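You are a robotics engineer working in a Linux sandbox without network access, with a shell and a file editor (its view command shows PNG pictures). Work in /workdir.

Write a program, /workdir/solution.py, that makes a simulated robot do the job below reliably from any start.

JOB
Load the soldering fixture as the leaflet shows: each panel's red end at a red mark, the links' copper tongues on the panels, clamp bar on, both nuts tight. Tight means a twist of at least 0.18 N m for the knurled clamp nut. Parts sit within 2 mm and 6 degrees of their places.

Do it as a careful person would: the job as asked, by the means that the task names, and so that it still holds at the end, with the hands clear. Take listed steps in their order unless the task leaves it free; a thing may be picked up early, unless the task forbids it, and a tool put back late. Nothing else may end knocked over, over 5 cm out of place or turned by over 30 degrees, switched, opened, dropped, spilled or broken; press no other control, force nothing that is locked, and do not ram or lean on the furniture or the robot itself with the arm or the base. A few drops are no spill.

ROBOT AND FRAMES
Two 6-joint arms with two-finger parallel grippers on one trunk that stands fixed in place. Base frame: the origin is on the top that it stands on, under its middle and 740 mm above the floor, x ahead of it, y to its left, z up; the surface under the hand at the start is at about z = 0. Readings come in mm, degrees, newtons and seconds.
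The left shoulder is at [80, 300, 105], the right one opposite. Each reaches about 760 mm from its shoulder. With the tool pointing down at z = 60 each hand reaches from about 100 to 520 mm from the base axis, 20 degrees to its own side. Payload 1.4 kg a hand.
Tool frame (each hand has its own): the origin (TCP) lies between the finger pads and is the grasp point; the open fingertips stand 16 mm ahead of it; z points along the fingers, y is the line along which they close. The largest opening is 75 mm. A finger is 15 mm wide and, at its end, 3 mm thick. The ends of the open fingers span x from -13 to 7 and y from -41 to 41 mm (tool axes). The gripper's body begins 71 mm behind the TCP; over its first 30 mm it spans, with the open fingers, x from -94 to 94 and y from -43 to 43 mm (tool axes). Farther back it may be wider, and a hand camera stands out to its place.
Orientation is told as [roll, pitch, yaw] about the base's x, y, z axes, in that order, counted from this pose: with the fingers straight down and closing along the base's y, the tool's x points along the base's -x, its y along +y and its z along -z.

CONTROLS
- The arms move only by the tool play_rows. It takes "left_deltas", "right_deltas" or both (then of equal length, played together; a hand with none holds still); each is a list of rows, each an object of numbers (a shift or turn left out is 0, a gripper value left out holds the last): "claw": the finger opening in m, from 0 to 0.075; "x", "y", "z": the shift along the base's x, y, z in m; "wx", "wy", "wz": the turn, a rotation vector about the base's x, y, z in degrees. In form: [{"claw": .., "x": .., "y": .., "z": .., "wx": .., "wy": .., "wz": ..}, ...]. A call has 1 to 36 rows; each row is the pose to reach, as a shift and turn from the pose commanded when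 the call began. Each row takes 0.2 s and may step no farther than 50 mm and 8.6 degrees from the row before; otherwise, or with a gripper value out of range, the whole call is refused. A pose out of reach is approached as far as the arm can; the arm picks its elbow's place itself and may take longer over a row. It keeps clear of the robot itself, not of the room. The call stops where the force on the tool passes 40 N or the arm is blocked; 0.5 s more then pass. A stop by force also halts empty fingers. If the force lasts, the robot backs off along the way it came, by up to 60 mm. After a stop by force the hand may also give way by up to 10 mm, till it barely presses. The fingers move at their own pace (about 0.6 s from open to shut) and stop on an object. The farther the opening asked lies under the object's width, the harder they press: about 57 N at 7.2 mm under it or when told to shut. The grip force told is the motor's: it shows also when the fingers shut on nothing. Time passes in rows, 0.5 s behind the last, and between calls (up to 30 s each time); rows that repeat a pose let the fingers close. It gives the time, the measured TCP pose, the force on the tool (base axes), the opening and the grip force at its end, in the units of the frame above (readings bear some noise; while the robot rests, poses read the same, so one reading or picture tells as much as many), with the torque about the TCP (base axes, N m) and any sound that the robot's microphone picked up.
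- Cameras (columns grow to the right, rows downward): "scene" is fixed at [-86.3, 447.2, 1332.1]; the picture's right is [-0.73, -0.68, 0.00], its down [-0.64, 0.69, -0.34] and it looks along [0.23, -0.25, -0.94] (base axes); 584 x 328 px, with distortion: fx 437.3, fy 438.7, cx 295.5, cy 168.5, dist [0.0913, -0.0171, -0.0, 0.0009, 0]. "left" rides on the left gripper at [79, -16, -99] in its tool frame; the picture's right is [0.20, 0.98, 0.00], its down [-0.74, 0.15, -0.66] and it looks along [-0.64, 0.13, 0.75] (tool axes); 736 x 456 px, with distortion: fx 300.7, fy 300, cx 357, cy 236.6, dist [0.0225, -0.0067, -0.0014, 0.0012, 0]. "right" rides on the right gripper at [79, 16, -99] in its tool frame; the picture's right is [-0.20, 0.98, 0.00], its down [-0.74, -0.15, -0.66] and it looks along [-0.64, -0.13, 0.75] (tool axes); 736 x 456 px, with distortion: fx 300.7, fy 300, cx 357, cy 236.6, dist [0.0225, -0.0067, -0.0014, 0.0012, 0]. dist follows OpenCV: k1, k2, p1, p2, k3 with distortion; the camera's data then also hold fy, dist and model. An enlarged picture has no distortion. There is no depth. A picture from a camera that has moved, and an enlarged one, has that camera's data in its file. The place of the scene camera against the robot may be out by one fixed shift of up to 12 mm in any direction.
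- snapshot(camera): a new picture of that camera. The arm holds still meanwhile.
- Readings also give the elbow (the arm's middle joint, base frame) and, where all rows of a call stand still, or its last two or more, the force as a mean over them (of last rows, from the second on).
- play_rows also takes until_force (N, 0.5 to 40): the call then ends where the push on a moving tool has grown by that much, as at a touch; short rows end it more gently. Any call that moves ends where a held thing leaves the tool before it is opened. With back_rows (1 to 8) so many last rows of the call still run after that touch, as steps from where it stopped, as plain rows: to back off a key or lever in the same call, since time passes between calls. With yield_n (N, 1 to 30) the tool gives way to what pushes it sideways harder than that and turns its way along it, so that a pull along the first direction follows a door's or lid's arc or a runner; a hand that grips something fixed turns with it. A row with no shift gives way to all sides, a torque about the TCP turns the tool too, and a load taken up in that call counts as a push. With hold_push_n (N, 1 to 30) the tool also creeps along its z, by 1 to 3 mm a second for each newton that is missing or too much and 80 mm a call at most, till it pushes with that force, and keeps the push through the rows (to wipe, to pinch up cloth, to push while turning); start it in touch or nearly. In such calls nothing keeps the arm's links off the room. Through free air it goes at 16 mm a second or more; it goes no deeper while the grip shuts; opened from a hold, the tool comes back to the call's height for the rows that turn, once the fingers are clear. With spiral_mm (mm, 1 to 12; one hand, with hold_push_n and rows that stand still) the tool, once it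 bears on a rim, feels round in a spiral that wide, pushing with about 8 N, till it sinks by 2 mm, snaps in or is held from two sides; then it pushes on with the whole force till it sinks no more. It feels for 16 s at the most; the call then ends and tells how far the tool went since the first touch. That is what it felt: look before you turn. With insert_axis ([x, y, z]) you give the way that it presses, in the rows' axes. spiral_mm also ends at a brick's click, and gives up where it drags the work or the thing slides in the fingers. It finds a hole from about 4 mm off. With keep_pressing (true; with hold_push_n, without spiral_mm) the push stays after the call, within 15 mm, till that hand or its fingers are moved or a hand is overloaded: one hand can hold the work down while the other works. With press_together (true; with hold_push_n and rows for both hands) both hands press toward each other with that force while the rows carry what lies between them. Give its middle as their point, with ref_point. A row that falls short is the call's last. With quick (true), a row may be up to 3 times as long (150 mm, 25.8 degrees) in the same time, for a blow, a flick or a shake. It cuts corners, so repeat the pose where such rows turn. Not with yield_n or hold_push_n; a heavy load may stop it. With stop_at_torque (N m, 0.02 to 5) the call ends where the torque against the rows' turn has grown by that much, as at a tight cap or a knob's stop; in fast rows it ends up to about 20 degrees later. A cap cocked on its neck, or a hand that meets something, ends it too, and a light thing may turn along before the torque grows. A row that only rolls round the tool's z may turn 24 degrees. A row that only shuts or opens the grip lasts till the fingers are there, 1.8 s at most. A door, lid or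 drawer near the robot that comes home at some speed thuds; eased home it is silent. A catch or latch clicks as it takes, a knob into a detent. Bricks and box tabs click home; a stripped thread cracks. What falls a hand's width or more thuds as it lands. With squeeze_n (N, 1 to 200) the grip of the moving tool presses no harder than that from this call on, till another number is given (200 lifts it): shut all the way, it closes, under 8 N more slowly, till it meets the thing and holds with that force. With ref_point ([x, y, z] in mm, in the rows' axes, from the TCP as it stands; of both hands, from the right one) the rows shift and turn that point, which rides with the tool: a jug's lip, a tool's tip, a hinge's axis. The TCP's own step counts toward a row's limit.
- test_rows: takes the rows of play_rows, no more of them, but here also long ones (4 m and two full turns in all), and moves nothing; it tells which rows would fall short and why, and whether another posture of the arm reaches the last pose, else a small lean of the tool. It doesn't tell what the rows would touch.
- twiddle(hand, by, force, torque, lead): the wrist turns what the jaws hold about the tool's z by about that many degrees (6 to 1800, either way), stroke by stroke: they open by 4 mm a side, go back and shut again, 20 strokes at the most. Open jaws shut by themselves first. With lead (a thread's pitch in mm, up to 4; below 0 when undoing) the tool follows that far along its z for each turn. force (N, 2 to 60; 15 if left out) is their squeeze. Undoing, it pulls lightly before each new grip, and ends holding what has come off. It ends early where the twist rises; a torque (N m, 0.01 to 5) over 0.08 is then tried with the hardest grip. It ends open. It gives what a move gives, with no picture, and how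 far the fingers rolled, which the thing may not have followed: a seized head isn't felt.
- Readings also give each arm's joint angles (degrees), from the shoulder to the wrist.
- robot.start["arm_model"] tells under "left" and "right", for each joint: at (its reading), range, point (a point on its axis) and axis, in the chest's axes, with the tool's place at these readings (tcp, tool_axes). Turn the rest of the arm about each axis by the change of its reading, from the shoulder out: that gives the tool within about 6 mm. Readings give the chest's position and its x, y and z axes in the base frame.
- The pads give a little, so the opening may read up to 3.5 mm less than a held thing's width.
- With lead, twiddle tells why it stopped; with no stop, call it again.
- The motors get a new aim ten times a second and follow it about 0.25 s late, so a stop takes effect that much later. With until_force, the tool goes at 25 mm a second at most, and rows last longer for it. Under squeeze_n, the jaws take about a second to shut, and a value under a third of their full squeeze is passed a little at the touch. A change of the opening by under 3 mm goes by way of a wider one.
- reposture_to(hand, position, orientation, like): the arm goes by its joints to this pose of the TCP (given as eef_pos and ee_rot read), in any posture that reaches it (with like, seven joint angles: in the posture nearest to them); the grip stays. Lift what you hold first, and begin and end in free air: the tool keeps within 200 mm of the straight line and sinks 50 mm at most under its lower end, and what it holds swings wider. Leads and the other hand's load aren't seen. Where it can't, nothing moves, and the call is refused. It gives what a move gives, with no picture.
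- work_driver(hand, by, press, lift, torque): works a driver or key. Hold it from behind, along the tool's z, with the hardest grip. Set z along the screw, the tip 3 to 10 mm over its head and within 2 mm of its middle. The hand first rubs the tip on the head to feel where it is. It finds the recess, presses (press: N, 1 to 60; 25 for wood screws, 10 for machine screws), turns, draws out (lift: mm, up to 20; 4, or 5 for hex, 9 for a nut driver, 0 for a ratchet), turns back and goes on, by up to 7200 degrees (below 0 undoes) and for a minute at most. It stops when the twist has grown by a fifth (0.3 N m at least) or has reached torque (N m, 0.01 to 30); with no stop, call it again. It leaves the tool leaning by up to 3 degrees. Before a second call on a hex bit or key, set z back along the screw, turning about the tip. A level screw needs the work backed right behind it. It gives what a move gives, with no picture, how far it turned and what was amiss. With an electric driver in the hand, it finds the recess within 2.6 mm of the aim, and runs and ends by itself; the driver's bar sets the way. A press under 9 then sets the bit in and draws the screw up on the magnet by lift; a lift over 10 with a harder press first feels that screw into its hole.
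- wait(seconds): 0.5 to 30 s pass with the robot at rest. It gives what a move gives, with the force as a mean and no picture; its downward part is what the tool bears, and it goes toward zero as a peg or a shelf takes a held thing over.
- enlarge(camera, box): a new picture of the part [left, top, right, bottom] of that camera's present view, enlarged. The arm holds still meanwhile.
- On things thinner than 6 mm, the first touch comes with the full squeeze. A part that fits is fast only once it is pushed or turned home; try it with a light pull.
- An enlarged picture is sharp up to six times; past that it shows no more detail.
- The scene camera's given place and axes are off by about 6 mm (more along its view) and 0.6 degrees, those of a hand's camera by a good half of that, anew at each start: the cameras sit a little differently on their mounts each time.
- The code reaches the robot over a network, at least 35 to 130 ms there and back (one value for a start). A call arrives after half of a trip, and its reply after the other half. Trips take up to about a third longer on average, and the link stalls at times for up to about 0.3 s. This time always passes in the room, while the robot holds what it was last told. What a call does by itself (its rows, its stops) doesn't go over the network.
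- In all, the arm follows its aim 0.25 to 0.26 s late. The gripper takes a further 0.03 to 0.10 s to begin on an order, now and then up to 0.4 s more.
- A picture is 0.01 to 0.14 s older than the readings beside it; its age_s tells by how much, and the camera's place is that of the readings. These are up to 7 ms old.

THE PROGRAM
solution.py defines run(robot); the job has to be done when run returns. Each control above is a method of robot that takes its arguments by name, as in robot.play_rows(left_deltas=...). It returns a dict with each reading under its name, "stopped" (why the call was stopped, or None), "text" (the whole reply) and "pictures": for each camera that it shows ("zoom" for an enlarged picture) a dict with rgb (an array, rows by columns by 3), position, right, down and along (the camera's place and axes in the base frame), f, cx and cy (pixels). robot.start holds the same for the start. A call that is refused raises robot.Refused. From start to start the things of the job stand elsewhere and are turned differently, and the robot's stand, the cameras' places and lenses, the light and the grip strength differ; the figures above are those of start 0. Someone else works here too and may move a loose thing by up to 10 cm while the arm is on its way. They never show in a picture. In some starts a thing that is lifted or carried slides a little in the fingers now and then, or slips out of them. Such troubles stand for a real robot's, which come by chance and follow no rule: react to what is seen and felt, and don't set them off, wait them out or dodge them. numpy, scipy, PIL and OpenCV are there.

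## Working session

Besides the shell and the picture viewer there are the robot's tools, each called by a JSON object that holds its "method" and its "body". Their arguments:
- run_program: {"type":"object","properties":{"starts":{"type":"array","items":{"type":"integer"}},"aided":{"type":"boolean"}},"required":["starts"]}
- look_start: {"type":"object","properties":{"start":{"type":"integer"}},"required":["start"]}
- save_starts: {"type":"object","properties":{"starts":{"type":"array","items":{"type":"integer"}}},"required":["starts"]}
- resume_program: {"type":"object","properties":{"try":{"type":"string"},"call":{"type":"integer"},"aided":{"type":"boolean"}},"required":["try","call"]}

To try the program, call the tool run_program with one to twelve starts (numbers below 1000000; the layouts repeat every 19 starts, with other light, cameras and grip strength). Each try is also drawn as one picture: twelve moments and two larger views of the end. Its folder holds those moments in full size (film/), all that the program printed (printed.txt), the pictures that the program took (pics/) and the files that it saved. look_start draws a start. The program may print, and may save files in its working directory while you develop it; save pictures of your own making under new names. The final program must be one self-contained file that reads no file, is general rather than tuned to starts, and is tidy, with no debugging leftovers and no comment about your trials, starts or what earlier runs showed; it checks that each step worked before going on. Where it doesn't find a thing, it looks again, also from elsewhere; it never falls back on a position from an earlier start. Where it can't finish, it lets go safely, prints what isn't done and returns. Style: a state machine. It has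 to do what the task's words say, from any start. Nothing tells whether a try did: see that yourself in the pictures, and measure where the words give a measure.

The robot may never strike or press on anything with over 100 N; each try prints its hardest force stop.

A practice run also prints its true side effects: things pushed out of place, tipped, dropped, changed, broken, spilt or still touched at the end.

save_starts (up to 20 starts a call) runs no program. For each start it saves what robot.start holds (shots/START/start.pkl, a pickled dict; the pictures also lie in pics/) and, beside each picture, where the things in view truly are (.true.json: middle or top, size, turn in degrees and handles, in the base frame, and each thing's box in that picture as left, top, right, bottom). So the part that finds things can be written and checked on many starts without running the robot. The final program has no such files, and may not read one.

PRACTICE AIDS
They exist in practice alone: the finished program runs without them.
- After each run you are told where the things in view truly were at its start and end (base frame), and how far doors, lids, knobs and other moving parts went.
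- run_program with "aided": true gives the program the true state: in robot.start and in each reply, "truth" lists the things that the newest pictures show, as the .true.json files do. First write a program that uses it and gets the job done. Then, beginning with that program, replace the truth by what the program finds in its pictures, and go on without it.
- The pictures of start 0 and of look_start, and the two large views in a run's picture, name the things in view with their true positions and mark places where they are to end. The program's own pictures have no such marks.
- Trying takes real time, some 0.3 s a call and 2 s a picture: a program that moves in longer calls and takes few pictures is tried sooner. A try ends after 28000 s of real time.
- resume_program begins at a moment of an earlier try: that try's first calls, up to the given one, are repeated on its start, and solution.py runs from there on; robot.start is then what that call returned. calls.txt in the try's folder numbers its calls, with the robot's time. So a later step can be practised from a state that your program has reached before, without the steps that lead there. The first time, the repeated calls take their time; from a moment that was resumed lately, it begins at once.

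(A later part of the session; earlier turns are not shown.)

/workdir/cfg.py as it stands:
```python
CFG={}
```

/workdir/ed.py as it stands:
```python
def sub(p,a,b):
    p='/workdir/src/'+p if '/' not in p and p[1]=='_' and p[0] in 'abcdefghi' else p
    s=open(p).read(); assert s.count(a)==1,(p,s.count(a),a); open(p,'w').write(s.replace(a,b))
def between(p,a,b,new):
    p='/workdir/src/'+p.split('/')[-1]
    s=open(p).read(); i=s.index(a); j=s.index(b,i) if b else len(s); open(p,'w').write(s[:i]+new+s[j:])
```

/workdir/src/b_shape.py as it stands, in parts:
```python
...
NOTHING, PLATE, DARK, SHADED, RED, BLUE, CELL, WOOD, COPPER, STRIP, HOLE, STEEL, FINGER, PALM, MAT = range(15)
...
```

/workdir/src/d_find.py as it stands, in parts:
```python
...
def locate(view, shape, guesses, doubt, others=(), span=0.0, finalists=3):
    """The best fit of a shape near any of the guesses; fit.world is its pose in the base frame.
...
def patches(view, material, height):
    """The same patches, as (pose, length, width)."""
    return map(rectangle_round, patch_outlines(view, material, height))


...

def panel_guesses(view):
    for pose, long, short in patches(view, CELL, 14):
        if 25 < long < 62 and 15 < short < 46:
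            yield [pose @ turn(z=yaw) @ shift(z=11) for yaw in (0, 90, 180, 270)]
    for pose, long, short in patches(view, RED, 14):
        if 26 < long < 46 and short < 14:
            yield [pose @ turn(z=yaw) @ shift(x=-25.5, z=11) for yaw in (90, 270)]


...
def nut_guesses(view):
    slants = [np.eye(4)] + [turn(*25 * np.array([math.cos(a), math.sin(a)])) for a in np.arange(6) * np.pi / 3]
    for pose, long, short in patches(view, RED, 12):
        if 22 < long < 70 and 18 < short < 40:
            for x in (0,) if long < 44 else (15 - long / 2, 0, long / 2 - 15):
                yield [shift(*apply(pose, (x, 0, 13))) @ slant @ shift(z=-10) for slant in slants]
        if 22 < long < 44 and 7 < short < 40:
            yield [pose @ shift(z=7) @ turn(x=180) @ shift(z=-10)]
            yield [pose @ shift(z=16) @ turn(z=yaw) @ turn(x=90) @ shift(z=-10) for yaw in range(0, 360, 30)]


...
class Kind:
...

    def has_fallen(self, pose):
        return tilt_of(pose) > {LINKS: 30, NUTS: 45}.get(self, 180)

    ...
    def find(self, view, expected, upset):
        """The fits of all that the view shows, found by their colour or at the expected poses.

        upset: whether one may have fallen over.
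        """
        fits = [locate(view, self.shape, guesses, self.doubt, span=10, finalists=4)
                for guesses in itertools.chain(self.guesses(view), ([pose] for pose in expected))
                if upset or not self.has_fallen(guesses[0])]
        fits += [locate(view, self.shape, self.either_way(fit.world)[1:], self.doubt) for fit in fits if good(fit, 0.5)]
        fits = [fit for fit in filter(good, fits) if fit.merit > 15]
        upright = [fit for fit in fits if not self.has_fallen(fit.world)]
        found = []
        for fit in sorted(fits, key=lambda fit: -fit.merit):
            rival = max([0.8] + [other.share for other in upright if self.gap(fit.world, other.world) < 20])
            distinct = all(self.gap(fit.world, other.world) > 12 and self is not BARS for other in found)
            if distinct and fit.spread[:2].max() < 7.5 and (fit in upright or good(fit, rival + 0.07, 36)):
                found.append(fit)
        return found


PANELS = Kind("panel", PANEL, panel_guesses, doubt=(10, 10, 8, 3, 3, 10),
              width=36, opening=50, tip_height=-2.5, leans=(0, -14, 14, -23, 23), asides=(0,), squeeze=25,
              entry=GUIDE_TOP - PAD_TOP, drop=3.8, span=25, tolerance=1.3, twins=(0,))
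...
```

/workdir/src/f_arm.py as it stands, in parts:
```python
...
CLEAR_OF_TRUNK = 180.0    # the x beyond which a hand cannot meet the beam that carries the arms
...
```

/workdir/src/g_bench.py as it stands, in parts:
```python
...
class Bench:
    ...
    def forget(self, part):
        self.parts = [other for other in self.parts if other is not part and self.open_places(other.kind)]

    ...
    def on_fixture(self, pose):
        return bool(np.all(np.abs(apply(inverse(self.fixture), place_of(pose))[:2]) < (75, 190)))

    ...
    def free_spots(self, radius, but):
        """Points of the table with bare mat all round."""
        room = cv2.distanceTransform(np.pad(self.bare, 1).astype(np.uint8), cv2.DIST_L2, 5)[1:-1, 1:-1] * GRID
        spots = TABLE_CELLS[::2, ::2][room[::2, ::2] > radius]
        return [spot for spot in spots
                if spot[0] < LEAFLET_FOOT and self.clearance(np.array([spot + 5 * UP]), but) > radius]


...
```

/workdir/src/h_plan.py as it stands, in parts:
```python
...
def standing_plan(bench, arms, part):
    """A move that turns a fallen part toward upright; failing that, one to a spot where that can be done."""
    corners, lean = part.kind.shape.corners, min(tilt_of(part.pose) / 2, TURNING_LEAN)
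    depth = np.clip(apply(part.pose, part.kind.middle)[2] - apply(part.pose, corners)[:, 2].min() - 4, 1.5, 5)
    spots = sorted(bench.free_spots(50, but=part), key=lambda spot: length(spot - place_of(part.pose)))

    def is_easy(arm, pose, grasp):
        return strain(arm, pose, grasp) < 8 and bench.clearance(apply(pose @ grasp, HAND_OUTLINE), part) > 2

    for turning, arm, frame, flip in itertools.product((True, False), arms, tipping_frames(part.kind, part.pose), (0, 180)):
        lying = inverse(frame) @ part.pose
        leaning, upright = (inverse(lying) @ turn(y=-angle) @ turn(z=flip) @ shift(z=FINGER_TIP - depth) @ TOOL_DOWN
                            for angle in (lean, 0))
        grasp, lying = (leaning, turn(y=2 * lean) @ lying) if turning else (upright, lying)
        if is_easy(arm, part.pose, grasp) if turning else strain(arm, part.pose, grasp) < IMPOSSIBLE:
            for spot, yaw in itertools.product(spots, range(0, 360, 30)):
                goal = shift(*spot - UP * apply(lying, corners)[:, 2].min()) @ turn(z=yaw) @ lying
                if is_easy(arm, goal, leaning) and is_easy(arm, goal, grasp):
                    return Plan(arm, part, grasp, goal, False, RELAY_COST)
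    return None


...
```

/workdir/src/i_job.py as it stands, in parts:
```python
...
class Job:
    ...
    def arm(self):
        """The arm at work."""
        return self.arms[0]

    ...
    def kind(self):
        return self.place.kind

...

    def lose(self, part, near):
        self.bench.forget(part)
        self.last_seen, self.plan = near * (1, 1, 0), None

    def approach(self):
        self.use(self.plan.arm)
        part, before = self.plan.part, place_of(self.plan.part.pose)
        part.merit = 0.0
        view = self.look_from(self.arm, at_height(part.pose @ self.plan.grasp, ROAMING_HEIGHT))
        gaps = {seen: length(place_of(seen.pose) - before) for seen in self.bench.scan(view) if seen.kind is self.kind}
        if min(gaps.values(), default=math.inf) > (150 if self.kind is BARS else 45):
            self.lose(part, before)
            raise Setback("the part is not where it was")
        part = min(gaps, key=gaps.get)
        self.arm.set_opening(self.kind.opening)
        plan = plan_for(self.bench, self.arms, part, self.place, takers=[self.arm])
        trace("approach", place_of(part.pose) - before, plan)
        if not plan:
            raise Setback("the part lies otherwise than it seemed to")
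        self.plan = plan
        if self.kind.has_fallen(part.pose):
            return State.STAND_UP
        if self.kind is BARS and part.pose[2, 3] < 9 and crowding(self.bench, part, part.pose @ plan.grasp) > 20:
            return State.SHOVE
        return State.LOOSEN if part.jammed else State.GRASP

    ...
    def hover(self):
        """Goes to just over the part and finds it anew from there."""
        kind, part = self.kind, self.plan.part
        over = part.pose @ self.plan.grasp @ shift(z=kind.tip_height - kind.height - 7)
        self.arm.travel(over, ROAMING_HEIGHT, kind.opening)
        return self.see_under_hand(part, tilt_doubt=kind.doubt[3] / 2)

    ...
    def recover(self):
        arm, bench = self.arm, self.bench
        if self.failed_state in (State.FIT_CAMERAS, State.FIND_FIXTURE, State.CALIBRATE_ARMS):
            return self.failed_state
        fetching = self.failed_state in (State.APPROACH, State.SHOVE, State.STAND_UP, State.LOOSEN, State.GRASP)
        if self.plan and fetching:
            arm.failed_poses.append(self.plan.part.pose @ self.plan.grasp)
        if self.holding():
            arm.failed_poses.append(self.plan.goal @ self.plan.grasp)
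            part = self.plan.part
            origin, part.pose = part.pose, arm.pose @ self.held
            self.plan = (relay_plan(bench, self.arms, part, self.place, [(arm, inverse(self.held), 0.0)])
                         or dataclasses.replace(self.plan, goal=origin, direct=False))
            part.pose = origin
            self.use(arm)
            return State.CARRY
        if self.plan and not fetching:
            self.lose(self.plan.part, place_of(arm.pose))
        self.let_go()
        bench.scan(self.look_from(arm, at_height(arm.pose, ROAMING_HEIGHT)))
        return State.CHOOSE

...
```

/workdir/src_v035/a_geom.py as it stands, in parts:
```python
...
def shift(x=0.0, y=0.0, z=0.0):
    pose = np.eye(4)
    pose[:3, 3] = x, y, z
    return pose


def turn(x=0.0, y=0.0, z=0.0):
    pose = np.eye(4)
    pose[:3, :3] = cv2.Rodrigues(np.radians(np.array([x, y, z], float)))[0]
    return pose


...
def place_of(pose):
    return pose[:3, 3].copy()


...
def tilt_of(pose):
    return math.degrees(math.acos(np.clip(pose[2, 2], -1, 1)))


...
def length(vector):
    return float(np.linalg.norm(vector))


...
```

```bash
cd /workdir && cat src/f_arm.py src/e_kin.py
```

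```text
# ----------------------------------------------------------------------------------------------
# One arm with its gripper and camera.
# ----------------------------------------------------------------------------------------------

FINGER_TIP = 16.0
FULL_OPENING = 75.0
ROAMING_HEIGHT = 80.0     # of an empty hand's TCP
CLEAR_OF_TRUNK = 180.0    # the x beyond which a hand cannot meet the beam that carries the arms
LEAFLET_FOOT = 410.0      # the x beyond which the leaflet's board may stand
LEAFLET_SLOPE = 0.53      # at which that board leans back


class Setback(Exception):
    """A step did not work; the state machine lets go, looks again and retries."""


class Stopped(Setback):
    """A move ended early: the hand met something, or lost what it held."""


def overhang(pose):
    """How far the gripper's body reaches into the space where the leaflet may stand."""
    corners = apply(pose, box(-94, 94, -72, 72, -71, -101))
    return max(0.0, (corners[:, 0] - LEAFLET_SLOPE * corners[:, 2]).max() - LEAFLET_FOOT)


class Arm:
    def __init__(self, robot, side, readings, calibration):
        self.robot, self.side, self.readings, self.calibration = robot, side, readings, calibration
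        self.linkage = Linkage(robot.start["arm_model"][side], robot.start["chest position"])
        self.outward = math.copysign(1, self.linkage.base[1])
        self.start_pose, self.failed_poses = self.read_pose, []
        self.lens = View(robot.start["pictures"][side])
        self.given_mount = self.mount = inverse(self.read_pose) @ self.lens.read_pose

    @property
    def read_pose(self):
        roll, pitch, yaw = self.readings[f"{self.side}_ee_rot"]
        return (shift(*self.readings[f"{self.side}_eef_pos"])
                @ turn(z=yaw) @ turn(y=pitch) @ turn(x=roll) @ TOOL_DOWN)

    @property
    def pose(self):
        """Where the tool truly is, as far as the calibration tells."""
        return self.calibration.true_pose(self, self.read_pose)

    @property
    def opening(self):
        return self.readings[f"{self.side}_grip_width"]

    @property
    def force(self):
        return np.array(self.readings[f"{self.side}_force"])

    @property
    def torque(self):
        return np.array(self.readings[f"{self.side}_wrist_torque"])

    @property
    def tip_torque(self):
        return self.torque - np.cross(self.pose[:3, 2] * FINGER_TIP / 1000, self.force)

    @property
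    def twist(self):
        """The torque against a clockwise turn about the vertical, in N m."""
        return self.torque[2]

    def angles_for(self, pose):
        return self.calibration.read_angles(self, pose)

    def as_read(self, pose):
        return self.linkage.pose(self.angles_for(pose))

    def margin(self, pose):
        return self.linkage.margin(self.angles_for(pose))

    def room(self, pose):
        """How many mm the camera and the wrist have to spare from the arms' bases and the camera pole."""
        base = self.linkage.base[:2]
        posts = np.array([base, base * (1, -1), (0, 0)])
        gaps = np.linalg.norm(self.extent(pose)[:, None] - posts, axis=2)
        return float((gaps - ((85, 110, 75), (128, 140, 95))).min())

    def can_reach(self, pose):
        return self.margin(pose) > 2 and self.room(pose) > 0

    def meets_body(self, pose, opening):
        """Close to the trunk, asks the robot itself whether the hand can get there with its fingers so far open."""
        if pose[0, 3] > CLEAR_OF_TRUNK and self.room(pose) > 30:
            return False
        start, end = self.read_pose, self.as_read(shift(z=-2) @ pose)
        way = self.way(start, at_height(end, ROAMING_HEIGHT), np.arange(1, 9) / 8) + [end]
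        text = self.call("test_rows", **self.rows(steps_along(start, way), opening))["text"]
        return f"{len(way)} (row" in text and "other arm" not in text

    def way(self, start, end, shares):
        """Poses between two, bowed away from the arm's base and from the leaflet."""
        least, most = min(self.room(start), self.room(end), 15), max(overhang(start), overhang(end))
        poses = [shift(*unit((place_of(pose) - self.linkage.base)[:2]) * 1.2 * max(0.0, least - self.room(pose))) @ pose
                 for pose in self.linkage.path(start, end, shares)]
        return [shift(x=min(0.0, most - overhang(pose))) @ pose for pose in poses]

    def extent(self, pose):
        """The camera and the wrist, seen from above."""
        return apply(pose, [place_of(self.given_mount), self.linkage.wrist])[:, :2]

    def call(self, control, **arguments):
        try:
            reply = getattr(self.robot, control)(**arguments)
        except self.robot.Refused as refusal:
            raise Setback(f"{control} was refused: {refusal}") from refusal
        self.readings.update(reply)
        return reply

    def rows(self, steps, opening=None):
        rows = [dict(zip(("x", "y", "z", "wx", "wy", "wz"), map(float, np.r_[step[:3] / 1000, step[3:]])))
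                for step in np.array(steps, float)]
        if opening is not None:
            rows[0]["claw"] = opening / 1000
        return {f"{self.side}_deltas": rows}

    def play(self, steps, opening=None, **options):
        reply = self.call("play_rows", **self.rows(steps, opening), **options)
        if reply["stopped"]:
            raise Stopped(f"the {self.side} arm was {reply['stopped']}")
        shortfall = re.search(r"short by ([\d.]+) mm and ([\d.]+) degrees", reply["text"])
        trace("reach", shortfall and [line for line in reply["text"].splitlines() if "out of reach" in line])
        if shortfall and max(float(shortfall[1]), float(shortfall[2])) > 8:
            raise Setback(f"the {self.side} hand cannot get there")

    def set_opening(self, opening, **options):
        self.play([np.zeros(6)], opening, **options)

    def move(self, goal, opening=None, pace=40.0):
        """Goes to a true pose, by at most pace mm a row."""
        start, end = self.read_pose, self.as_read(goal)
        rough = self.way(start, end, np.linspace(0, 1, 9))
        steps = np.array([difference(b, a) for a, b in zip(rough, rough[1:])]).reshape(-1, 2, 3)
        count = math.ceil(8 * (np.linalg.norm(steps, axis=2) / (pace, 7.5)).max() + 1e-6)
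        sizes = np.ones(count) if count < 3 else np.r_[0.5, np.ones(count - 1), 0.5, 0.2]
        poses = self.way(start, end, np.cumsum(sizes) / sizes.sum())
        while poses:
            batch, poses = poses[:22], poses[22:]
            self.play([difference(pose, start) for pose in batch], opening)
            start, opening = batch[-1], None

    def follow(self, poses, opening=None):
        """Goes through true poses, one a row."""
        if poses:
            self.play(steps_along(self.read_pose, map(self.as_read, poses)), opening, quick=True)

    @contextlib.contextmanager
    def pressing(self, push):
        """Gives a function that takes the hand to a pose while it pushes down with about that force."""
        aim, lead = self.pose, np.zeros(3)

        def aim_at(pose):
            nonlocal aim
            step, aim = difference(self.as_read(pose), self.as_read(aim)), pose
            self.play([step / 2, step], quick=True)

        def press_to(pose):
            behind = difference(aim, self.pose)[:2] - lead[:2]
            lead[:] = np.clip(lead + 0.6 * np.r_[behind, self.force[2] - push], (-12, -12, -40), (12, 12, 0))
            aim_at(shift(*lead) @ pose)

        try:
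            yield press_to
        except Stopped:
            aim = self.pose
            raise
        finally:
            aim_at(self.pose)

    def swivel(self, axis, goal, opening):
        """Goes to a pose by turning round a vertical axis, with the open fingers about a thing on it."""
        angle = (self.linkage.angles(goal) - self.linkage.angles(self.pose))[[0, 5]].sum()
        sizes = np.r_[0.5, np.ones(math.ceil(abs(angle) / 18)), 0.5, 0.2]
        turns_left = (np.cumsum(sizes) / sizes.sum() - 1) * angle
        self.follow([axis @ turn(z=left) @ inverse(axis) @ goal for left in turns_left], opening)
        self.settle(goal, 2.5)

    def touch_down(self, goal):
        """Lowers the hand, a little past the goal if need be, until something bears it."""
        height = math.inf
        with contextlib.suppress(Stopped):
            while goal[2, 3] - 6 < self.pose[2, 3] < height - 1.5:
                height = self.pose[2, 3]
                self.move(at_height(goal, height - 4), pace=2)

    def travel(self, goal, height, opening=None):
        """Rises to a height, crosses over at it on this side of the leaflet and comes down to the goal."""
        if length(difference(goal, self.pose)[:2]) > 12 or length(difference(goal, self.pose)[3:]) > 12:
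            first, last = (at_height(pose, max(pose[2, 3], height)) for pose in (self.pose, goal))
            stages = [self.pose, first, shift(x=-overhang(first)) @ first, shift(x=-overhang(last)) @ last, last]
            for before, stage in zip(stages, stages[1:]):
                if min(length(difference(stage, before)), length(difference(stage, goal))) > 5:
                    self.move(stage)
        self.move(goal, opening)

    def lookout(self, swing, radius=270.0, roll=-90.0):
        """A high pose to look from; swing and roll count away from the other arm."""
        return (shift(*self.linkage.base[:2]) @ turn(z=swing * self.outward) @ shift(radius, 0, 135)
                @ turn(z=roll * self.outward) @ TOOL_DOWN)

    def park(self):
        if length(difference(self.lookout(45), self.pose)) > 25:
            self.travel(self.lookout(45), ROAMING_HEIGHT)

    def settle(self, goal, tolerance):
        """Corrects what friction leaves over, until the readings say that the goal is reached."""
        for _ in range(3):
            error = difference(goal, self.pose)
            if max(length(error[:2]), abs(error[2]) / 1.5, length(error[3:]) / 1.5) < tolerance:
                return
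            self.move(goal, pace=15)

    def look(self, at=None, zoom=1.6):
        """A view from the hand's camera: all of it, or enlarged round a point of the base frame."""
        camera = self.pose @ self.mount
        if at is None:
            view = View(self.call("snapshot", camera=self.side)["pictures"][self.side])
        else:
            area = self.lens.area(apply(inverse(camera), at), zoom)
            view = View(self.call("enlarge", camera=self.side, box=area)["pictures"]["zoom"])
        view.pose = camera
        view.fingers = [(finger_shape(round(self.opening) + 0.01), inverse(self.mount))]
        return view

    def fit_mount(self, view):
        """Finds how the camera sits on the gripper from the open fingers' outline."""
        fit = Fit(view, finger_shape(FULL_OPENING), inverse(self.given_mount), (4, 4, 4, 0.2, 0.2, 0.2),
                  reaches=(36, 20, 12, 8, 4, 3), spacing=4)
        if fit.share < 0.8:
            return False
        self.mount = inverse(fit.pose)
        return True
# ----------------------------------------------------------------------------------------------
# Kinematics, from the robot's own arm model.
# ----------------------------------------------------------------------------------------------

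class Linkage:
    """An arm's six angles: swing, upper arm, elbow, wrist pitch, wrist side tilt, roll."""

    def __init__(self, model, chest):
        real = [i for i, axis in enumerate(model["axis"]) if any(axis)]
        axes, at, ranges = (np.array(model[key], float)[real] for key in ("axis", "at", "range"))
        points = np.array(model["point"])[real] + chest
        tool = shift(*np.add(model["tcp"], chest)) @ turn(*rotation_vector(np.array(model["tool_axes"]).T))
        wrist = points[5] + axes[5] * np.dot(points[4] - points[5], axes[5])
        self.base = np.array([*points[0, :2], points[1, 2]])
        self.offset, self.upper, self.fore, self.drop = np.linalg.norm(
            np.diff([self.base, *points[1:4], wrist], axis=0), axis=1)
        self.wrist = apply(inverse(tool), wrist)
        angles = self.angles(tool)
        swung = turn(z=angles[0])[:3, :3]
        signs = np.sign(np.sum(axes * swung.T[[2, 1, 1, 1, 0, 2]], axis=1))
        self.limits = np.sort(angles[:, None] + signs[:, None] * (ranges - at[:, None]), axis=1)
        self.limits[2, 0] = 12.0

    def pose(self, angles):
        swing, upper, elbow, pitch, side, roll = angles
        return (shift(*self.base) @ turn(z=swing) @ shift(x=self.offset) @ turn(y=upper)
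                @ shift(z=self.upper) @ turn(y=elbow) @ shift(z=self.fore) @ turn(y=pitch)
                @ shift(z=-self.drop) @ turn(x=side) @ turn(z=roll) @ TOOL_DOWN @ shift(*-self.wrist))

    def angles(self, pose):
        """The angles for a tool pose; out of reach, the elbow comes out straight."""
        x, y, z = apply(pose, self.wrist) - self.base
        swing = math.atan2(y, x)
        hand = turn(z=-math.degrees(swing)) @ pose @ TOOL_DOWN
        pitch, roll = math.atan2(hand[0, 2], hand[2, 2]), math.atan2(hand[1, 0], hand[1, 1])
        side = -math.atan2(hand[1, 2], math.hypot(hand[1, 0], hand[1, 1]))
        out = math.hypot(x, y) - self.offset + self.drop * math.sin(pitch)
        up = z + self.drop * math.cos(pitch)
        bend = (out ** 2 + up ** 2 - self.upper ** 2 - self.fore ** 2) / (2 * self.upper * self.fore)
        elbow = math.acos(min(max(bend, -1.0), 1.0))
        upper = math.atan2(out, up) - math.atan2(self.fore * math.sin(elbow),
                                                 self.upper + self.fore * math.cos(elbow))
        return np.degrees([swing, upper, elbow, pitch - upper - elbow, side, roll])

    def margin(self, angles):
        """How many degrees the joint nearest to its end has left."""
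        return float(min((angles - self.limits[:, 0]).min(), (self.limits[:, 1] - angles).min()))

    def path(self, start, end, shares):
        """Tool poses on the way between two, with the wrist swinging round the arm's base."""
        def polar(pose):
            angles, wrist = self.angles(pose), apply(pose, self.wrist) - self.base
            return np.array([angles[0], length(wrist[:2]), wrist[2], angles[1:4].sum(), *angles[4:]])

        return [shift(*self.base) @ turn(z=swing) @ shift(x=out, z=up) @ turn(y=pitch) @ turn(x=side)
                @ turn(z=roll) @ TOOL_DOWN @ shift(*-self.wrist)
                for swing, out, up, pitch, side, roll
                in polar(start) + np.outer(shares, polar(end) - polar(start))]


class Calibration:
    """The fixture's place and both arms' errors, fitted to the hands' sightings of the fixture.

    An arm's values: six joint offsets, two sags, and a shift and a tilt of its foot.
    """

    ARM_DOUBT = (0.7, 0.6, 0.6, 2.5, 2.5, 3.5, 0.5, 0.3, 20, 20, 20, 0.3, 1.0)
    SIGHTING_DOUBT = np.array([1.0, 1.0, 1.0, 0.25, 0.25, 0.25])
    START_DOUBT = 1.8     # of the TCP's read place in the pose that the arm starts in
    SLOTS = {"left": slice(3, 16), "right": slice(16, 29)}

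    def __init__(self):
        self.doubt = np.array((30, 30, 6) + 2 * self.ARM_DOUBT)
        self.prior, self.values = np.zeros((2, len(self.doubt)))
        self.clues, self.slopes, self.postures = [], [], []

    def begin(self, fixture, arms):
        self.prior[:3] = self.values[:3] = *fixture[:2, 3], yaw_of(fixture)
        for arm in arms:
            self.solve(functools.partial(self.start_misses, arm))

    def fixture(self, values=None):
        x, y, yaw = (self.values if values is None else values)[:3]
        return shift(x, y) @ turn(z=yaw)

    def foot(self, arm, values):
        return moved(np.eye(4), np.r_[values[self.SLOTS[arm.side]][8:], 0])

    def errors(self, arm, angles, values):
        """True minus read joint angles: a fixed part, and a sag that grows with the arm's reach."""
        own = values[self.SLOTS[arm.side]]
        upper, fore = np.sin(np.radians([angles[1], angles[1] + angles[2]]))
        return own[:6] + [0, own[6] * (upper + fore - 1.2), own[7] * (fore - 0.9), 0, 0, 0]

    def true_pose(self, arm, read_pose, values=None):
        values, angles = self.values if values is None else values, arm.linkage.angles(read_pose)
        return self.foot(arm, values) @ arm.linkage.pose(angles + self.errors(arm, angles, values))

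    def read_angles(self, arm, true_pose):
        angles = arm.linkage.angles(inverse(self.foot(arm, self.values)) @ true_pose)
        return angles - self.errors(arm, angles, self.values)

    def start_misses(self, arm, values):
        return difference(arm.start_pose, self.true_pose(arm, arm.start_pose, values))[:3] / self.START_DOUBT

    def sighting_misses(self, arm, read_pose, tool_on_fixture, values):
        seen = self.fixture(values) @ tool_on_fixture
        return difference(seen, self.true_pose(arm, read_pose, values)) / self.SIGHTING_DOUBT

    def add(self, arm, tool_on_fixture):
        angles = arm.linkage.angles(arm.read_pose)
        if not any(other is arm and np.abs(old - angles).max() < 8 for other, old in self.postures):
            self.postures.append((arm, angles))
            self.solve(functools.partial(self.sighting_misses, arm, arm.read_pose, tool_on_fixture))
            trace("calib", arm.side, self.clues[-1](self.values), self.values[:3], self.values[self.SLOTS[arm.side]])

    def solve(self, clue):
        """Fits the values anew with one more clue: a function of them that should give zeros."""
        steps = np.eye(len(self.values)) / 10
        self.clues.append(clue)
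        self.slopes.append(10 * np.transpose([clue(self.values + step) for step in steps] - clue(self.values)))
        jacobian = np.vstack(self.slopes + [np.diag(1 / self.doubt)])
        for _ in range(4):
            misses = [known(self.values) for known in self.clues] + [(self.values - self.prior) / self.doubt]
            self.values = self.values - np.linalg.lstsq(jacobian, np.concatenate(misses), rcond=None)[0]
```

```bash
cd /workdir && cat src/b_shape.py | sed -n 1,290p
```

```text
# ----------------------------------------------------------------------------------------------
# Shapes: things made of coloured convex solids, and their outlines in a picture.
# ----------------------------------------------------------------------------------------------

NOTHING, PLATE, DARK, SHADED, RED, BLUE, CELL, WOOD, COPPER, STRIP, HOLE, STEEL, FINGER, PALM, MAT = range(15)


def contrast_table():
    """For two materials: the mix of a view's layers that is larger on the first."""
    table = np.zeros((MAT + 1, MAT + 1, 5), np.float32)
    red, green, blue, greenness, warmth = np.eye(5)
    brightness = 0.4 * (red + green + blue)
    pairs = [
        (RED, (NOTHING, PLATE, DARK, SHADED, CELL, BLUE, STEEL, MAT, WOOD, COPPER, HOLE), red - green),
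        (BLUE, (NOTHING, PLATE, DARK, SHADED, MAT, STEEL, WOOD), blue - 0.3 * red - 0.7 * green),
        (BLUE, (CELL,), 1.6 * (green - red)),
        (BLUE, (HOLE,), blue),
        (WOOD, (PLATE, STEEL), 3 * (green - blue)),
        (WOOD, (DARK, SHADED, CELL), 2.2 * (green - blue)),
        (WOOD, (MAT,), 1.2 * (red - blue)),
        (WOOD, (NOTHING,), 800 * warmth),
        (WOOD, (HOLE,), brightness),
        (WOOD, (STRIP,), 1.5 * green - 0.9 * red),
        (COPPER, (NOTHING, DARK, SHADED, CELL, MAT), 500 * warmth + 0.3 * brightness),
        (COPPER, (PLATE,), 900 * warmth),
        (COPPER, (WOOD,), red - green),
        (CELL, (DARK, SHADED), 1.2 * (blue - red)),
        (PLATE, (DARK,), brightness),
        (PLATE, (MAT,), -900 * greenness),
        (MAT, (DARK,), brightness),
        (NOTHING, (DARK, FINGER), brightness),
    ]
    for first, others, mix in pairs:
        for second in others:
            table[first, second] = mix
            table[second, first] = np.negative(mix)
    return table


CONTRAST = contrast_table()


def box(x0, x1, y0, y1, z0, z1):
    return np.array(list(itertools.product((x0, x1), (y0, y1), (z0, z1))), float)


def cylinder(x, y, radius, z0, z1, sides=20):
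    angles = np.arange(sides) * 2 * np.pi / sides
    radius *= 1 + (np.pi / sides) ** 2 / 3
    return np.array([(x + radius * np.cos(a), y + radius * np.sin(a), z)
                     for z in (z0, z1) for a in angles])


class Shape:
    """A list of (corners, material) solids, prepared for ray casting and outline finding."""

    def __init__(self, solids):
        self.solids = solids
        self.materials = np.array([material for _, material in solids])
        self.corners = np.vstack([corners for corners, _ in solids])
        planes, first_planes, edges, offset = [], [], [], 0
        for number, (corners, _) in enumerate(solids):
            hull = ConvexHull(corners)
            _, keep, face = np.unique(hull.equations.round(4) + 0.0, axis=0,
                                      return_index=True, return_inverse=True)
            face = face.ravel() + len(planes)
            for one, neighbours in enumerate(hull.neighbors):
                for other in neighbours:
                    if face[one] < face[other]:
                        ends = np.intersect1d(hull.simplices[one], hull.simplices[other]) + offset
                        edges.append((*ends, face[one], face[other], number))
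            first_planes.append(len(planes))
            planes.extend(hull.equations[keep])
            offset += len(corners)
        self.planes, self.first_planes, self.edges = map(np.array, (planes, first_planes, edges))

    def cast(self, pose, rays):
        """Depth and material that the camera's rays meet, with the shape at this pose before it."""
        eye = place_of(inverse(pose))
        slope = (self.planes[:, :3] @ pose[:3, :3].T).astype(np.float32) @ rays.T.astype(np.float32)
        slope[slope == 0] = 1e-9
        depth = -(self.planes[:, :3] @ eye + self.planes[:, 3]).astype(np.float32)[:, None] / slope
        enter = np.maximum.reduceat(np.where(slope < 0, depth, -np.inf), self.first_planes)
        leave = np.minimum.reduceat(np.where(slope > 0, depth, np.inf), self.first_planes)
        enter[(enter >= leave) | (enter <= 0)] = np.inf
        nearest = enter.min(axis=0)
        return nearest, np.where(np.isfinite(nearest), self.materials[enter.argmin(axis=0)], NOTHING)

    def distance(self, points):
        """Roughly how far the nearest of these points (own frame) is outside the shape."""
        heights = self.planes[:, :3] @ points.T + self.planes[:, 3:]
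        return float(np.maximum.reduceat(heights, self.first_planes).min())

    def rim_samples(self, pose, spacing):
        """Points on the solids' silhouettes, as (corner, corner, share of the way, material)."""
        facing = self.planes[:, :3] @ place_of(inverse(pose)) + self.planes[:, 3] > 0
        corners = apply(pose, self.corners)
        edges = self.edges[facing[self.edges[:, 2]] != facing[self.edges[:, 3]]]
        start, end = corners[edges[:, 0]], corners[edges[:, 1]]
        angle = np.linalg.norm(unit(start) - unit(end), axis=1)
        counts = np.minimum(np.floor(angle / spacing + 0.85), 160).astype(int)
        shares = np.concatenate([(np.arange(n) + 0.5) / max(n, 1) for n in counts])
        edges = np.repeat(edges, counts, axis=0)
        return edges[:, 0], edges[:, 1], shares, self.materials[edges[:, 4]]


class View:
    """A picture without distortion, and the camera's pose as the robot reads it."""

    def __init__(self, picture):
        self.f, self.centre = picture["f"], np.array([picture["cx"], picture["cy"]])
        rgb = np.ascontiguousarray(picture["rgb"])
        if picture.get("dist") is not None:
            lens = np.array([[self.f, 0, self.centre[0]], [0, self.f, self.centre[1]], [0, 0, 1]])
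            true_lens = lens.copy()
            true_lens[1, 1] = picture["fy"]
            rgb = cv2.undistort(rgb, true_lens, np.array(picture["dist"], float), None, lens)
        self.rgb = cv2.GaussianBlur(rgb.astype(np.float32), (0, 0), 0.8)
        red, green, blue = np.moveaxis(self.rgb + 10, -1, 0)
        self.layers = np.dstack([self.rgb, green / (red + green + blue), (red - blue) / (red + green + blue + 300)])
        self.size = np.array(rgb.shape[1::-1])
        axes = np.column_stack([picture["right"], picture["down"], picture["along"]])
        self.read_pose = shift(*picture["position"]) @ turn(*rotation_vector(axes))
        self.pose, self.fingers = self.read_pose, []

    def project(self, points):
        return points[..., :2] / np.maximum(points[..., 2:], 1.0) * self.f + self.centre

    def rays(self, pixels):
        flat = (np.asarray(pixels, float) - self.centre) / self.f
        return np.concatenate([flat, np.ones(flat.shape[:-1] + (1,))], axis=-1)

    def inside(self, pixels, margin=0):
        return np.all((pixels >= margin) & (pixels <= self.size - 1 - margin), axis=-1)

    def area(self, point, zoom):
        """The box to enlarge, so as to see a point of the camera's frame that many times larger."""
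        half = self.size / zoom / 2
        middle = np.clip(self.project(point), half, self.size - half)
        return [int(value) for value in (*(middle - half), *(middle + half))]

    def pixels(self, points):
        return self.project(apply(inverse(self.pose), points))

    def ground(self, pixels, height):
        """The points of the base frame at this height that show at these pixels."""
        rays, eye = self.rays(pixels) @ self.pose[:3, :3].T, place_of(self.pose)
        return eye + rays * (height - eye[2]) / np.minimum(rays[..., 2:], -1e-3)

    def paint(self):
        return paint_of(self.rgb)

    def colours(self, pixels):
        pixels = pixels.astype(np.float32)
        return cv2.remap(self.layers, pixels[..., 0], pixels[..., 1], cv2.INTER_LINEAR,
                         borderMode=cv2.BORDER_REPLICATE)


def paint_of(colours):
    """Names the material of each colour, where the colour alone tells it."""
    rgb = colours[..., :3]
    r, g, b = np.moveaxis(rgb, -1, 0)
    bluish = (b - r > 0.2 * b + 8) & (b > g + 4)
    tests = {
        RED: (r - g > 35) & (g - b < 0.25 * (r - g)),
        WOOD: (r - b > 0.14 * r + 4) & (r > g - 3) & (g - b > 0.55 * (r - b)),
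        BLUE: bluish & (g - r > 0.36 * (b - r)),
        CELL: bluish,
        MAT: (g - r > 0.12 * g + 3) & (g - b > 0.04 * g),
        DARK: (r + g + b < 330) & (np.ptp(rgb, axis=-1) < 16),
    }
    return np.select(list(tests.values()), list(tests), NOTHING).astype(np.uint8)


def cast_all(scene, rays):
    depth, material = np.full(len(rays), np.inf), np.full(len(rays), NOTHING)
    for shape, pose in scene:
        new_depth, new_material = shape.cast(pose, rays)
        material = np.where(new_depth < depth, new_material, material)
        depth = np.minimum(depth, new_depth)
    return depth, material


class Outline:
    """Those points of a shape's outline that show in a view as an edge between two colours."""

    def __init__(self, view, shape, pose, others=(), spacing=7.0):
        first, second, shares, own = shape.rim_samples(pose, spacing / view.f)
        self.along = unit(shape.corners[second] - shape.corners[first])
        self.points = shape.corners[first] + shares[:, None] * (shape.corners[second] - shape.corners[first])
        self.source = np.column_stack([first, second, shares, own])
        pixels, normals = self.project(view, pose)
        shown = view.inside(pixels, 4) & (apply(pose, self.points)[:, 2] > 20) & (own != STEEL)
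        self.keep(shown)
        pixels, normals, own = pixels[shown], normals[shown], own[shown]
        self.mix = np.zeros((0, 4), np.float32)
        if not len(pixels):
            return
        probes = np.vstack([pixels + normals * step for step in (0.4, -0.4, 2.5, -2.5)])
        depth, material = cast_all([(shape, pose), *others], view.rays(probes))
        depth, material = depth.reshape(4, -1), material.reshape(4, -1)
        mix = CONTRAST[material[0], material[1]]
        shown = ((depth[:2].max(axis=0) > apply(pose, self.points)[:, 2] - 1.0) & mix.any(axis=1)
                 & (material[0] == material[2]) & (material[1] == material[3])
                 & (material[:2] == own).any(axis=0))
        self.keep(shown)
        self.mix = mix[shown]

    def __len__(self):
        return len(self.points)

    def keep(self, chosen):
        self.points, self.along, self.source = self.points[chosen], self.along[chosen], self.source[chosen]

    def project(self, view, pose):
        pixels = view.project(apply(pose, self.points))
        tangents = unit(view.project(apply(pose, self.points + 0.1 * self.along)) - pixels)
        return pixels, tangents[:, ::-1] * (1, -1)

    def best_shifts(self, view, pose, shifts, width):
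        """Up to three distinct shifts (camera axes) that lay the outline well on edges, and how well."""
        normals = self.project(view, pose)[1] * width
        pixels = view.project(apply(pose, self.points) + shifts[:, None])
        step = np.sum((view.colours(pixels + normals) - view.colours(pixels - normals)) * self.mix, axis=2)
        merits, best = np.tanh(step / 40).mean(axis=1), []
        for i in np.argsort(-merits)[:30]:
            if all(length(shifts[i] - other) > 4 for other, _ in best):
                best.append((shifts[i], merits[i]))
        return best[:3]

    def search(self, view, pose, reach):
        """Looks across the outline for the edges: where they are, their normals, which were found."""
        pixels, normals = self.project(view, pose)
        steps = np.arange(-reach - 2, reach + 3)
        line = pixels[:, None] + normals[:, None] * steps[:, None]
        side = 1.5 * normals[:, None, ::-1] * (1, -1)
        colours = (view.colours(line - side) + view.colours(line) + view.colours(line + side)) / 3
        profile = np.einsum("nsc,nc->ns", colours, self.mix)
        slope = (profile[:, 2:] - profile[:, :-2]) / 2
        before, peak, after = slope[:, :-2], slope[:, 1:-1], slope[:, 2:]
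        nearness = 1 - 0.5 * (steps[2:-2] / reach) ** 2
        merit = np.where((peak >= before) & (peak >= after), peak, 0) * nearness
        best = np.arange(len(merit)), merit.argmax(axis=1)
        bend = np.maximum(2 * peak[best] - before[best] - after[best], 1e-6)
        offset = best[1] - reach + np.clip((after[best] - before[best]) / (2 * bend), -0.5, 0.5)
        return pixels + normals * offset[:, None], normals, merit[best] > 3.0


class Fit:
    """A shape's pose before the camera, adjusted until its outline lies on the picture's edges.

    doubt: how far the guess may be off, as a shift along and a turn about the shape's own axes.
    """

    def __init__(self, view, shape, guess, doubt, others=(), reaches=(14, 8, 4, 3), start=None,
                 spacing=7.0):
        self.pose = guess if start is None else start
        self.share, self.count, self.merit, self.spread = 0.0, 0, -math.inf, np.array(doubt, float)
        firmness = np.diag(1 / np.square(doubt, dtype=float))
        for reach in reaches:
            outline = Outline(view, shape, self.pose, others, spacing)
            if len(outline) < 6:
                return
            for _ in range(2):
                edges, normals, found = outline.search(view, self.pose, reach)
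                for softness in np.geomspace(reach / 2, max(reach / 6, 0.6), 4):
                    self._step(view, outline.points[found], edges[found], normals[found],
                               softness, guess, firmness)
        edges, normals, found = outline.search(view, self.pose, 3)
        misses = np.sum((edges - outline.project(view, self.pose)[0]) * normals, axis=1)
        self.matched = found & (np.abs(misses) < 1.5)
        self.outline, self.count, self.share = outline, int(self.matched.sum()), self.matched.mean()
        surprise = np.sum((difference(inverse(guess) @ self.pose, np.eye(4)) / doubt) ** 2)
        self.merit = self.count - 2.0 * (len(outline) - self.count) - surprise

    def _step(self, view, points, edges, normals, softness, guess, firmness):
        seen = apply(self.pose, points)
        misses = np.sum((edges - view.project(seen)) * normals, axis=1)
        pull = np.column_stack([normals, -np.sum(normals * seen[:, :2], axis=1) / seen[:, 2]])
        pull = pull * view.f / seen[:, 2:] @ self.pose[:3, :3]
        jacobian = np.hstack([pull, np.radians(np.cross(points, pull))])
        weights = 0.5 / (1 + (misses / softness) ** 2) ** 2
        to_guess = difference(inverse(self.pose) @ guess, np.eye(4))
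        covariance = np.linalg.inv(jacobian.T * weights @ jacobian + firmness)
        step = covariance @ (jacobian.T * weights @ misses + firmness @ to_guess)
        self.pose = self.pose @ moved(np.eye(4), step)
        self.spread = np.sqrt(np.diag(covariance))
```

```bash
cd /workdir && cat rec.py; cat t_job.py; cat cfg_drop.py; cat dr.sh sb.sh tr.sh
```

```text
# ---- development recorder ----
import pickle as _pickle, time as _time, os as _os
class _Rec:
    def __init__(s,robot):
        s._r=robot; s.start=robot.start; s.Refused=robot.Refused; s.log=[]; s.n=0
    def __getattr__(s,name):
        def f(**k):
            s.n+=1
            o=getattr(s._r,name)(**k)
            o2=dict(o); o2['pictures']={c:{**p,'rgb':cv2.imencode('.png',p['rgb'])[1]} for c,p in o.get('pictures',{}).items()}
            s.log.append([name,{},k,o2,[]])
            if o.get('stopped'): trace('  stopped',name,o['stopped'])
            for line in o.get('text','').splitlines():
                if 'sound' in line.lower() or 'heard' in line.lower(): trace('  SOUND',line[:200])
            return o
        return f
_look=Arm.look
def _look2(self,*a,**k):
    v=_look(self,*a,**k); v.n=len(self.robot.log)-1
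    self.robot.log[-1][1].update(pose=v.pose,mount=self.mount,opening=self.opening,side=self.side); return v
Arm.look=_look2
_locate=locate
_SH={'FIXTURE':FIXTURE,'PANEL':PANEL,'LINK':LINK,'BAR':BAR,'NUT':NUT}
def _nm(sh): return next((k for k,v in _SH.items() if v is sh),sh.solids)
def locate(view,shape,guesses,doubt,others=(),*a,**k):
    f=_locate(view,shape,guesses,doubt,others,*a,**k)
    if f is not None: f.args=(_nm(shape),guesses,doubt,[(_nm(s),p) for s,p in others],a,k)
    return f
def _p(T): return '(%.1f %.1f %.1f y%.1f t%.1f)'%(*T[:3,3],yaw_of(T),tilt_of(T))
_CK={}
def trace(tag,*a):
    if tag=='reach' and not a[0]: return
    if tag=='STATE':
        job,state=a; b=job.bench; c=b.calibration; a=(state.name,)
        if state.name in ('CHOOSE','CARRY','LOOSEN','SEAT','TIGHTEN','INSPECT'):
            class P(_pickle.Pickler):
                def persistent_id(s,o):
                    if o is REC: return 'REC'
                    if isinstance(o,Kind): return 'K%d'%KINDS.index(o)
                    if isinstance(o,(View,Shape)): return 'V'
                    if isinstance(o,type) and globals().get(o.__name__) is o: return 'C'+o.__name__
            import io; f=io.BytesIO(); P(f).dump(job); _CK[REC.n]=(state.name,f.getvalue())
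        if _CFG.get('stop') and eval(_CFG['stop'],globals(),dict(job=job,state=state,filled=sum(p.filled for p in b.places))): raise _Stop()
    out=[]
    if a and isinstance(a[0],View):
        v,fit=a[:2]
        if hasattr(v,'n') and fit is not None: REC.log[v.n][4].append((tag,fit.pose,getattr(fit,'args',None),v.pose))
        out.append('v%d'%getattr(v,'n',-1)); a=a[1:]
    for x in a:
        if isinstance(x,Fit): out.append('%s sh%.2f n%d m%.0f'%(_p(x.world) if hasattr(x,'world') else '',x.share,x.count,x.merit))
        elif isinstance(x,Plan): out.append('%s %s->%s lean%.0f %s c%.0f'%(x.arm.side,_p(x.part.pose),_p(x.goal),tilt_of(x.grasp@TOOL_DOWN),x.direct,x.cost))
        elif isinstance(x,np.ndarray) and x.shape==(4,4):
            out.append('d'+str(difference(inverse(x)@a[0].world,np.eye(4)).round(1)) if isinstance(a[0],Fit) else _p(x))
        elif isinstance(x,np.ndarray): out.append(str(x.round(1)))
        elif isinstance(x,float): out.append('%.2f'%x)
        else: out.append(str(x))
    _TR.write('%d %s %s\n'%(REC.n,tag,' '.join(' '.join(out).split()))); _TR.flush()
_print=print
def print(*a): _print(*a); trace('PRINT',*a)
class _Stop(BaseException): pass
_run=run
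def run(robot):
    global REC,_TR,_CFG
    np.set_printoptions(precision=2,suppress=True,linewidth=200)
    REC=_Rec(robot); t=_time.time(); _TR=open('trace.txt','w'); _CFG=globals().get('CFG',{})
    try:
        if _CFG.get('resume'):
            class U(_pickle.Unpickler):
                def persistent_load(s,i): return REC if i=='REC' else KINDS[int(i[1:])] if i[0]=='K' else None if i=='V' else globals()[i[1:]]
            import io; opts=[]
            for d,n in (_CFG['resume'] if isinstance(_CFG['resume'],list) else [_CFG['resume']]):
                state,blob=_pickle.load(open(f'/workdir/runs/{d}/ck.pkl','rb'))[n]; job=U(io.BytesIO(blob)).load()
                opts.append((sum(length(np.subtract(job.arm.readings[k],robot.start[k])) for k in ('left_eef_pos','right_eef_pos')),d,n,state,job))
            _,d,n,state,job=min(opts,key=lambda o:o[0])
            st=_pickle.load(open(f'/workdir/runs/{d}/start.pkl','rb')); REC.start=st; REC.n=n
            for p in job.bench.places: p.play=getattr(p,'play',np.eye(4))
            job.bench.update_assembly()
            for arm in job.arms: arm.lens=View(st['pictures'][arm.side])
            globals().get('test',lambda job,state: job.run(state))(job,State[state])
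        else: _run(REC)
    except _Stop: pass
    finally:
        _pickle.dump((REC.start,REC.log),open('log.pkl','wb')); _pickle.dump(REC.start,open('start.pkl','wb')); _pickle.dump(_CK,open('ck.pkl','wb'))
        print('real s',round(_time.time()-t),'cpu',round(_time.process_time()),'calls',REC.n)
from dev import *
import io
class FakeRobot:
    Refused=RuntimeError
def getjob(run,n=None):
    d=glob.glob(f'runs/{run}')[0]
    ck=pickle.load(open(d+'/ck.pkl','rb'));st=pickle.load(open(d+'/start.pkl','rb'))
    if n is None: n=min(ck)
    R=FakeRobot();R.start=st
    class U(pickle.Unpickler):
        def persistent_load(s,i): return R if i=='REC' else KINDS[int(i[1:])] if i[0]=='K' else None if i=='V' else globals()[i[1:]]
    job=U(io.BytesIO(ck[n][1])).load();job.bench.update_assembly()
    for arm in job.arms: arm.lens=View(st['pictures'][arm.side])
    return job
CFG=dict(resume=[('053_start49',212),('053_start64',181),('053_start46',127),('053_start59',551),('053_start64',339),('053_start46',242),('053_start64',375),('053_start64',100)],
 stop='filled>FILLED0 or state.name in ("TIGHTEN","FINISH")')
NDROPS=8; SEED=1
def _all(job): return [t for t in job.arm.readings.get('truth',[]) if t['name'].endswith(job.kind.name)]
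def _T(job):
    T=[t for t in job.arm.readings.get('truth',[]) if min([length(np.subtract(t['centre'],c)) for c in SEEN]+[9])>2.5 and 'leaflet' not in t['name']]
    trace('    T',*['| %s %d %d %d y%d t%d'%(t['name'][-5:],*t['centre'],t['yaw'],t['tilt']) for t in T])
    for t in T:
        if t['name'].endswith(job.kind.name): TARGET[:]=t['centre']
_approach=Job.approach
def _approach2(job):
    try: return _approach(job)
    finally: _T(job)
Job.approach=_approach2
SEEN=[];TARGET=[246,-578,15];LEFT=[NDROPS];CUR=[None]
_cp=choose_plan
def choose_plan(bench,arms,place):
    part=CUR[0] if CUR[0] in bench.parts else min(bench.loose(place.kind),key=lambda p:length(place_of(p.pose)-TARGET))
    if part is not CUR[0] and length((place_of(part.pose)-TARGET)[:2])>45: trace('NOT FOUND',TARGET)
    CUR[0]=part
    return plan_for(bench,arms,part,place,arms) or trace('NO PLAN',part.pose) or _cp(bench,arms,place)
_carry=Job.carry
def _carry2(job):
    if LEFT[0]==0 or job.failed_state in (State.SEAT,): return _carry(job)
    LEFT[0]-=1; arm=job.arm; CUR[0]=None
    top=CARRY_HEIGHT+8+inverse(job.held)[2,3]
    arm.move(at_height(arm.pose,top)); 
    for _ in range(999):
        goal=shift(*RNG.uniform((-110,-200),(110,200)))@at_height(job.bench.fixture@job.place.pose,top)@turn(z=RNG.uniform(0,360))@TOOL_DOWN
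        if arm.margin(goal)>6 and arm.room(goal)>50 and overhang(goal)==0: break
    arm.travel(goal,top); a=RNG.uniform(0,7); v=RNG.uniform(0,30)*np.array([np.cos(a),np.sin(a),0,0,0,0])
    rows=arm.rows([-v,-v,0*v,v,v]); rows[arm.side+'_deltas'][2]['claw']=(job.kind.width+10)/1000
    arm.call('play_rows',**rows); arm.call('wait',seconds=1); arm.look(); trace('DROP',goal); _T(job); arm.set_opening(0)
    job.place.setbacks=0
    for a in job.arms: a.failed_poses=[]
    raise Stopped('test drop')
Job.carry=_carry2
def test(job,state):
    global FILLED0,RNG
    RNG=np.random.default_rng(REC.n+SEED)
    FILLED0=sum(p.filled for p in job.bench.places); job.arm.call('snapshot',camera='scene'); job.arm.look()
    SEEN.extend(t['centre'] for t in job.arm.readings['truth']+REC.start['truth'] if t['tilt']<45)
    job.run(state)
#!/bin/bash
for r in "$@"; do for d in runs/$r*; do echo == $d; grep "DROP\| T \|NO\|approach\|PRINT\|closed\|stopped\|stood\|verify" $d/trace.txt | grep -v "test drop" | sed 's/approach \[[^]]*\]/appr/; s/PRINT Setback with the [^:]*:/SETBACK/; s/\.[0-9]\+//g' | cut -c1-${W:-120}; done; done
#!/bin/bash
# sb.sh run [lines] : what led to each setback
for d in runs/$1*; do echo "== $d"; grep -v "  seen\|^[0-9]* fixture\|  inspect\|calib\|STATE" $d/trace.txt | grep -B${2:-2} "Setback\|no longer\|not found" | cut -c1-170; done
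#!/bin/bash
# tr.sh run from to [grep] [width]
awk -v a=$2 -v b=$3 '$1>=a && $1<=b' runs/$1/trace.txt | grep "${4:-.}" | cut -c1-${5:-150}
```

```bash
cd /workdir && python3 - <<'E'
from ed import *
sub('src/h_plan.py','''    spots = sorted(bench.free_spots(50, but=part), key=lambda spot: length(spot - place_of(part.pose)))
''','''    spots = sorted((spot for spot in bench.free_spots(50, but=part) if spot[0] > CLEAR_OF_TRUNK + 20),
                   key=lambda spot: length(spot - place_of(part.pose)))
    turnings = (False,) if bench.on_fixture(part.pose) else (True, False)
''')
sub('src/h_plan.py','itertools.product((True, False), arms, tipping_frames','itertools.product(turnings, arms, tipping_frames')
sub('src/d_find.py','''def panel_guesses(view):
    for pose, long, short in patches(view, CELL, 14):
        if 25 < long < 62 and 15 < short < 46:
            yield [pose @ turn(z=yaw) @ shift(z=11) for yaw in (0, 90, 180, 270)]
''','''def slants(angle, count):
    return [turn(*angle * turn(z=yaw)[:3, 0]) for yaw in np.arange(count) * 360 / count]


def panel_guesses(view):
    for pose, long, short in patches(view, CELL, 14):
        if 25 < long < 62 and 15 < short < 46:
            for slant in [np.eye(4)] + slants(20, 4):
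                yield [pose @ shift(z=11) @ slant @ turn(z=yaw) for yaw in (0, 90, 180, 270)]
''')
sub('src/d_find.py','''    slants = [np.eye(4)] + [turn(*25 * np.array([math.cos(a), math.sin(a)])) for a in np.arange(6) * np.pi / 3]
''','')
sub('src/d_find.py','for slant in slants]','for slant in [np.eye(4)] + slants(25, 6)]')
sub('src/d_find.py','''        fits = [locate(view, self.shape, guesses, self.doubt, span=10, finalists=4)
                for guesses in itertools.chain(self.guesses(view), ([pose] for pose in expected))
                if upset or not self.has_fallen(guesses[0])]
''','''        guessed = [poses for poses in self.guesses(view) if upset or tilt_of(poses[0]) < 10]
        fits = [locate(view, self.shape, poses, self.doubt_of(poses[0]), span=10, finalists=4)
                for poses in guessed + [[pose] for pose in expected if upset or not self.has_fallen(pose)]]
''')
sub('src/d_find.py','''    def has_fallen(self, pose):
''','''    def doubt_of(self, pose):
        """The tilt of a panel that does not lie level is less sure."""
        return np.maximum(self.doubt, tilt_of(pose) / 2) if self is PANELS else self.doubt

    def has_fallen(self, pose):
''')
sub('src/i_job.py','tilt_doubt=kind.doubt[3] / 2)','tilt_doubt=kind.doubt_of(part.pose)[3] / 2)')
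sub('src/i_job.py','''    def lose(self, part, near):
        self.bench.forget(part)
        self.last_seen, self.plan = near * (1, 1, 0), None
''','''    def lose_part(self, near):
        self.arm.failed_poses.append(self.plan.part.pose @ self.plan.grasp)
        self.bench.forget(self.plan.part)
        self.last_seen, self.plan = near * (1, 1, 0), None
''')
sub('src/i_job.py','self.lose(part, before)','self.lose_part(before)')
sub('src/i_job.py','self.lose(self.plan.part, place_of(arm.pose))','self.lose_part(place_of(arm.pose))')
E
./build.sh cfg.py rec.py
```

```text
2197 solution.py
```

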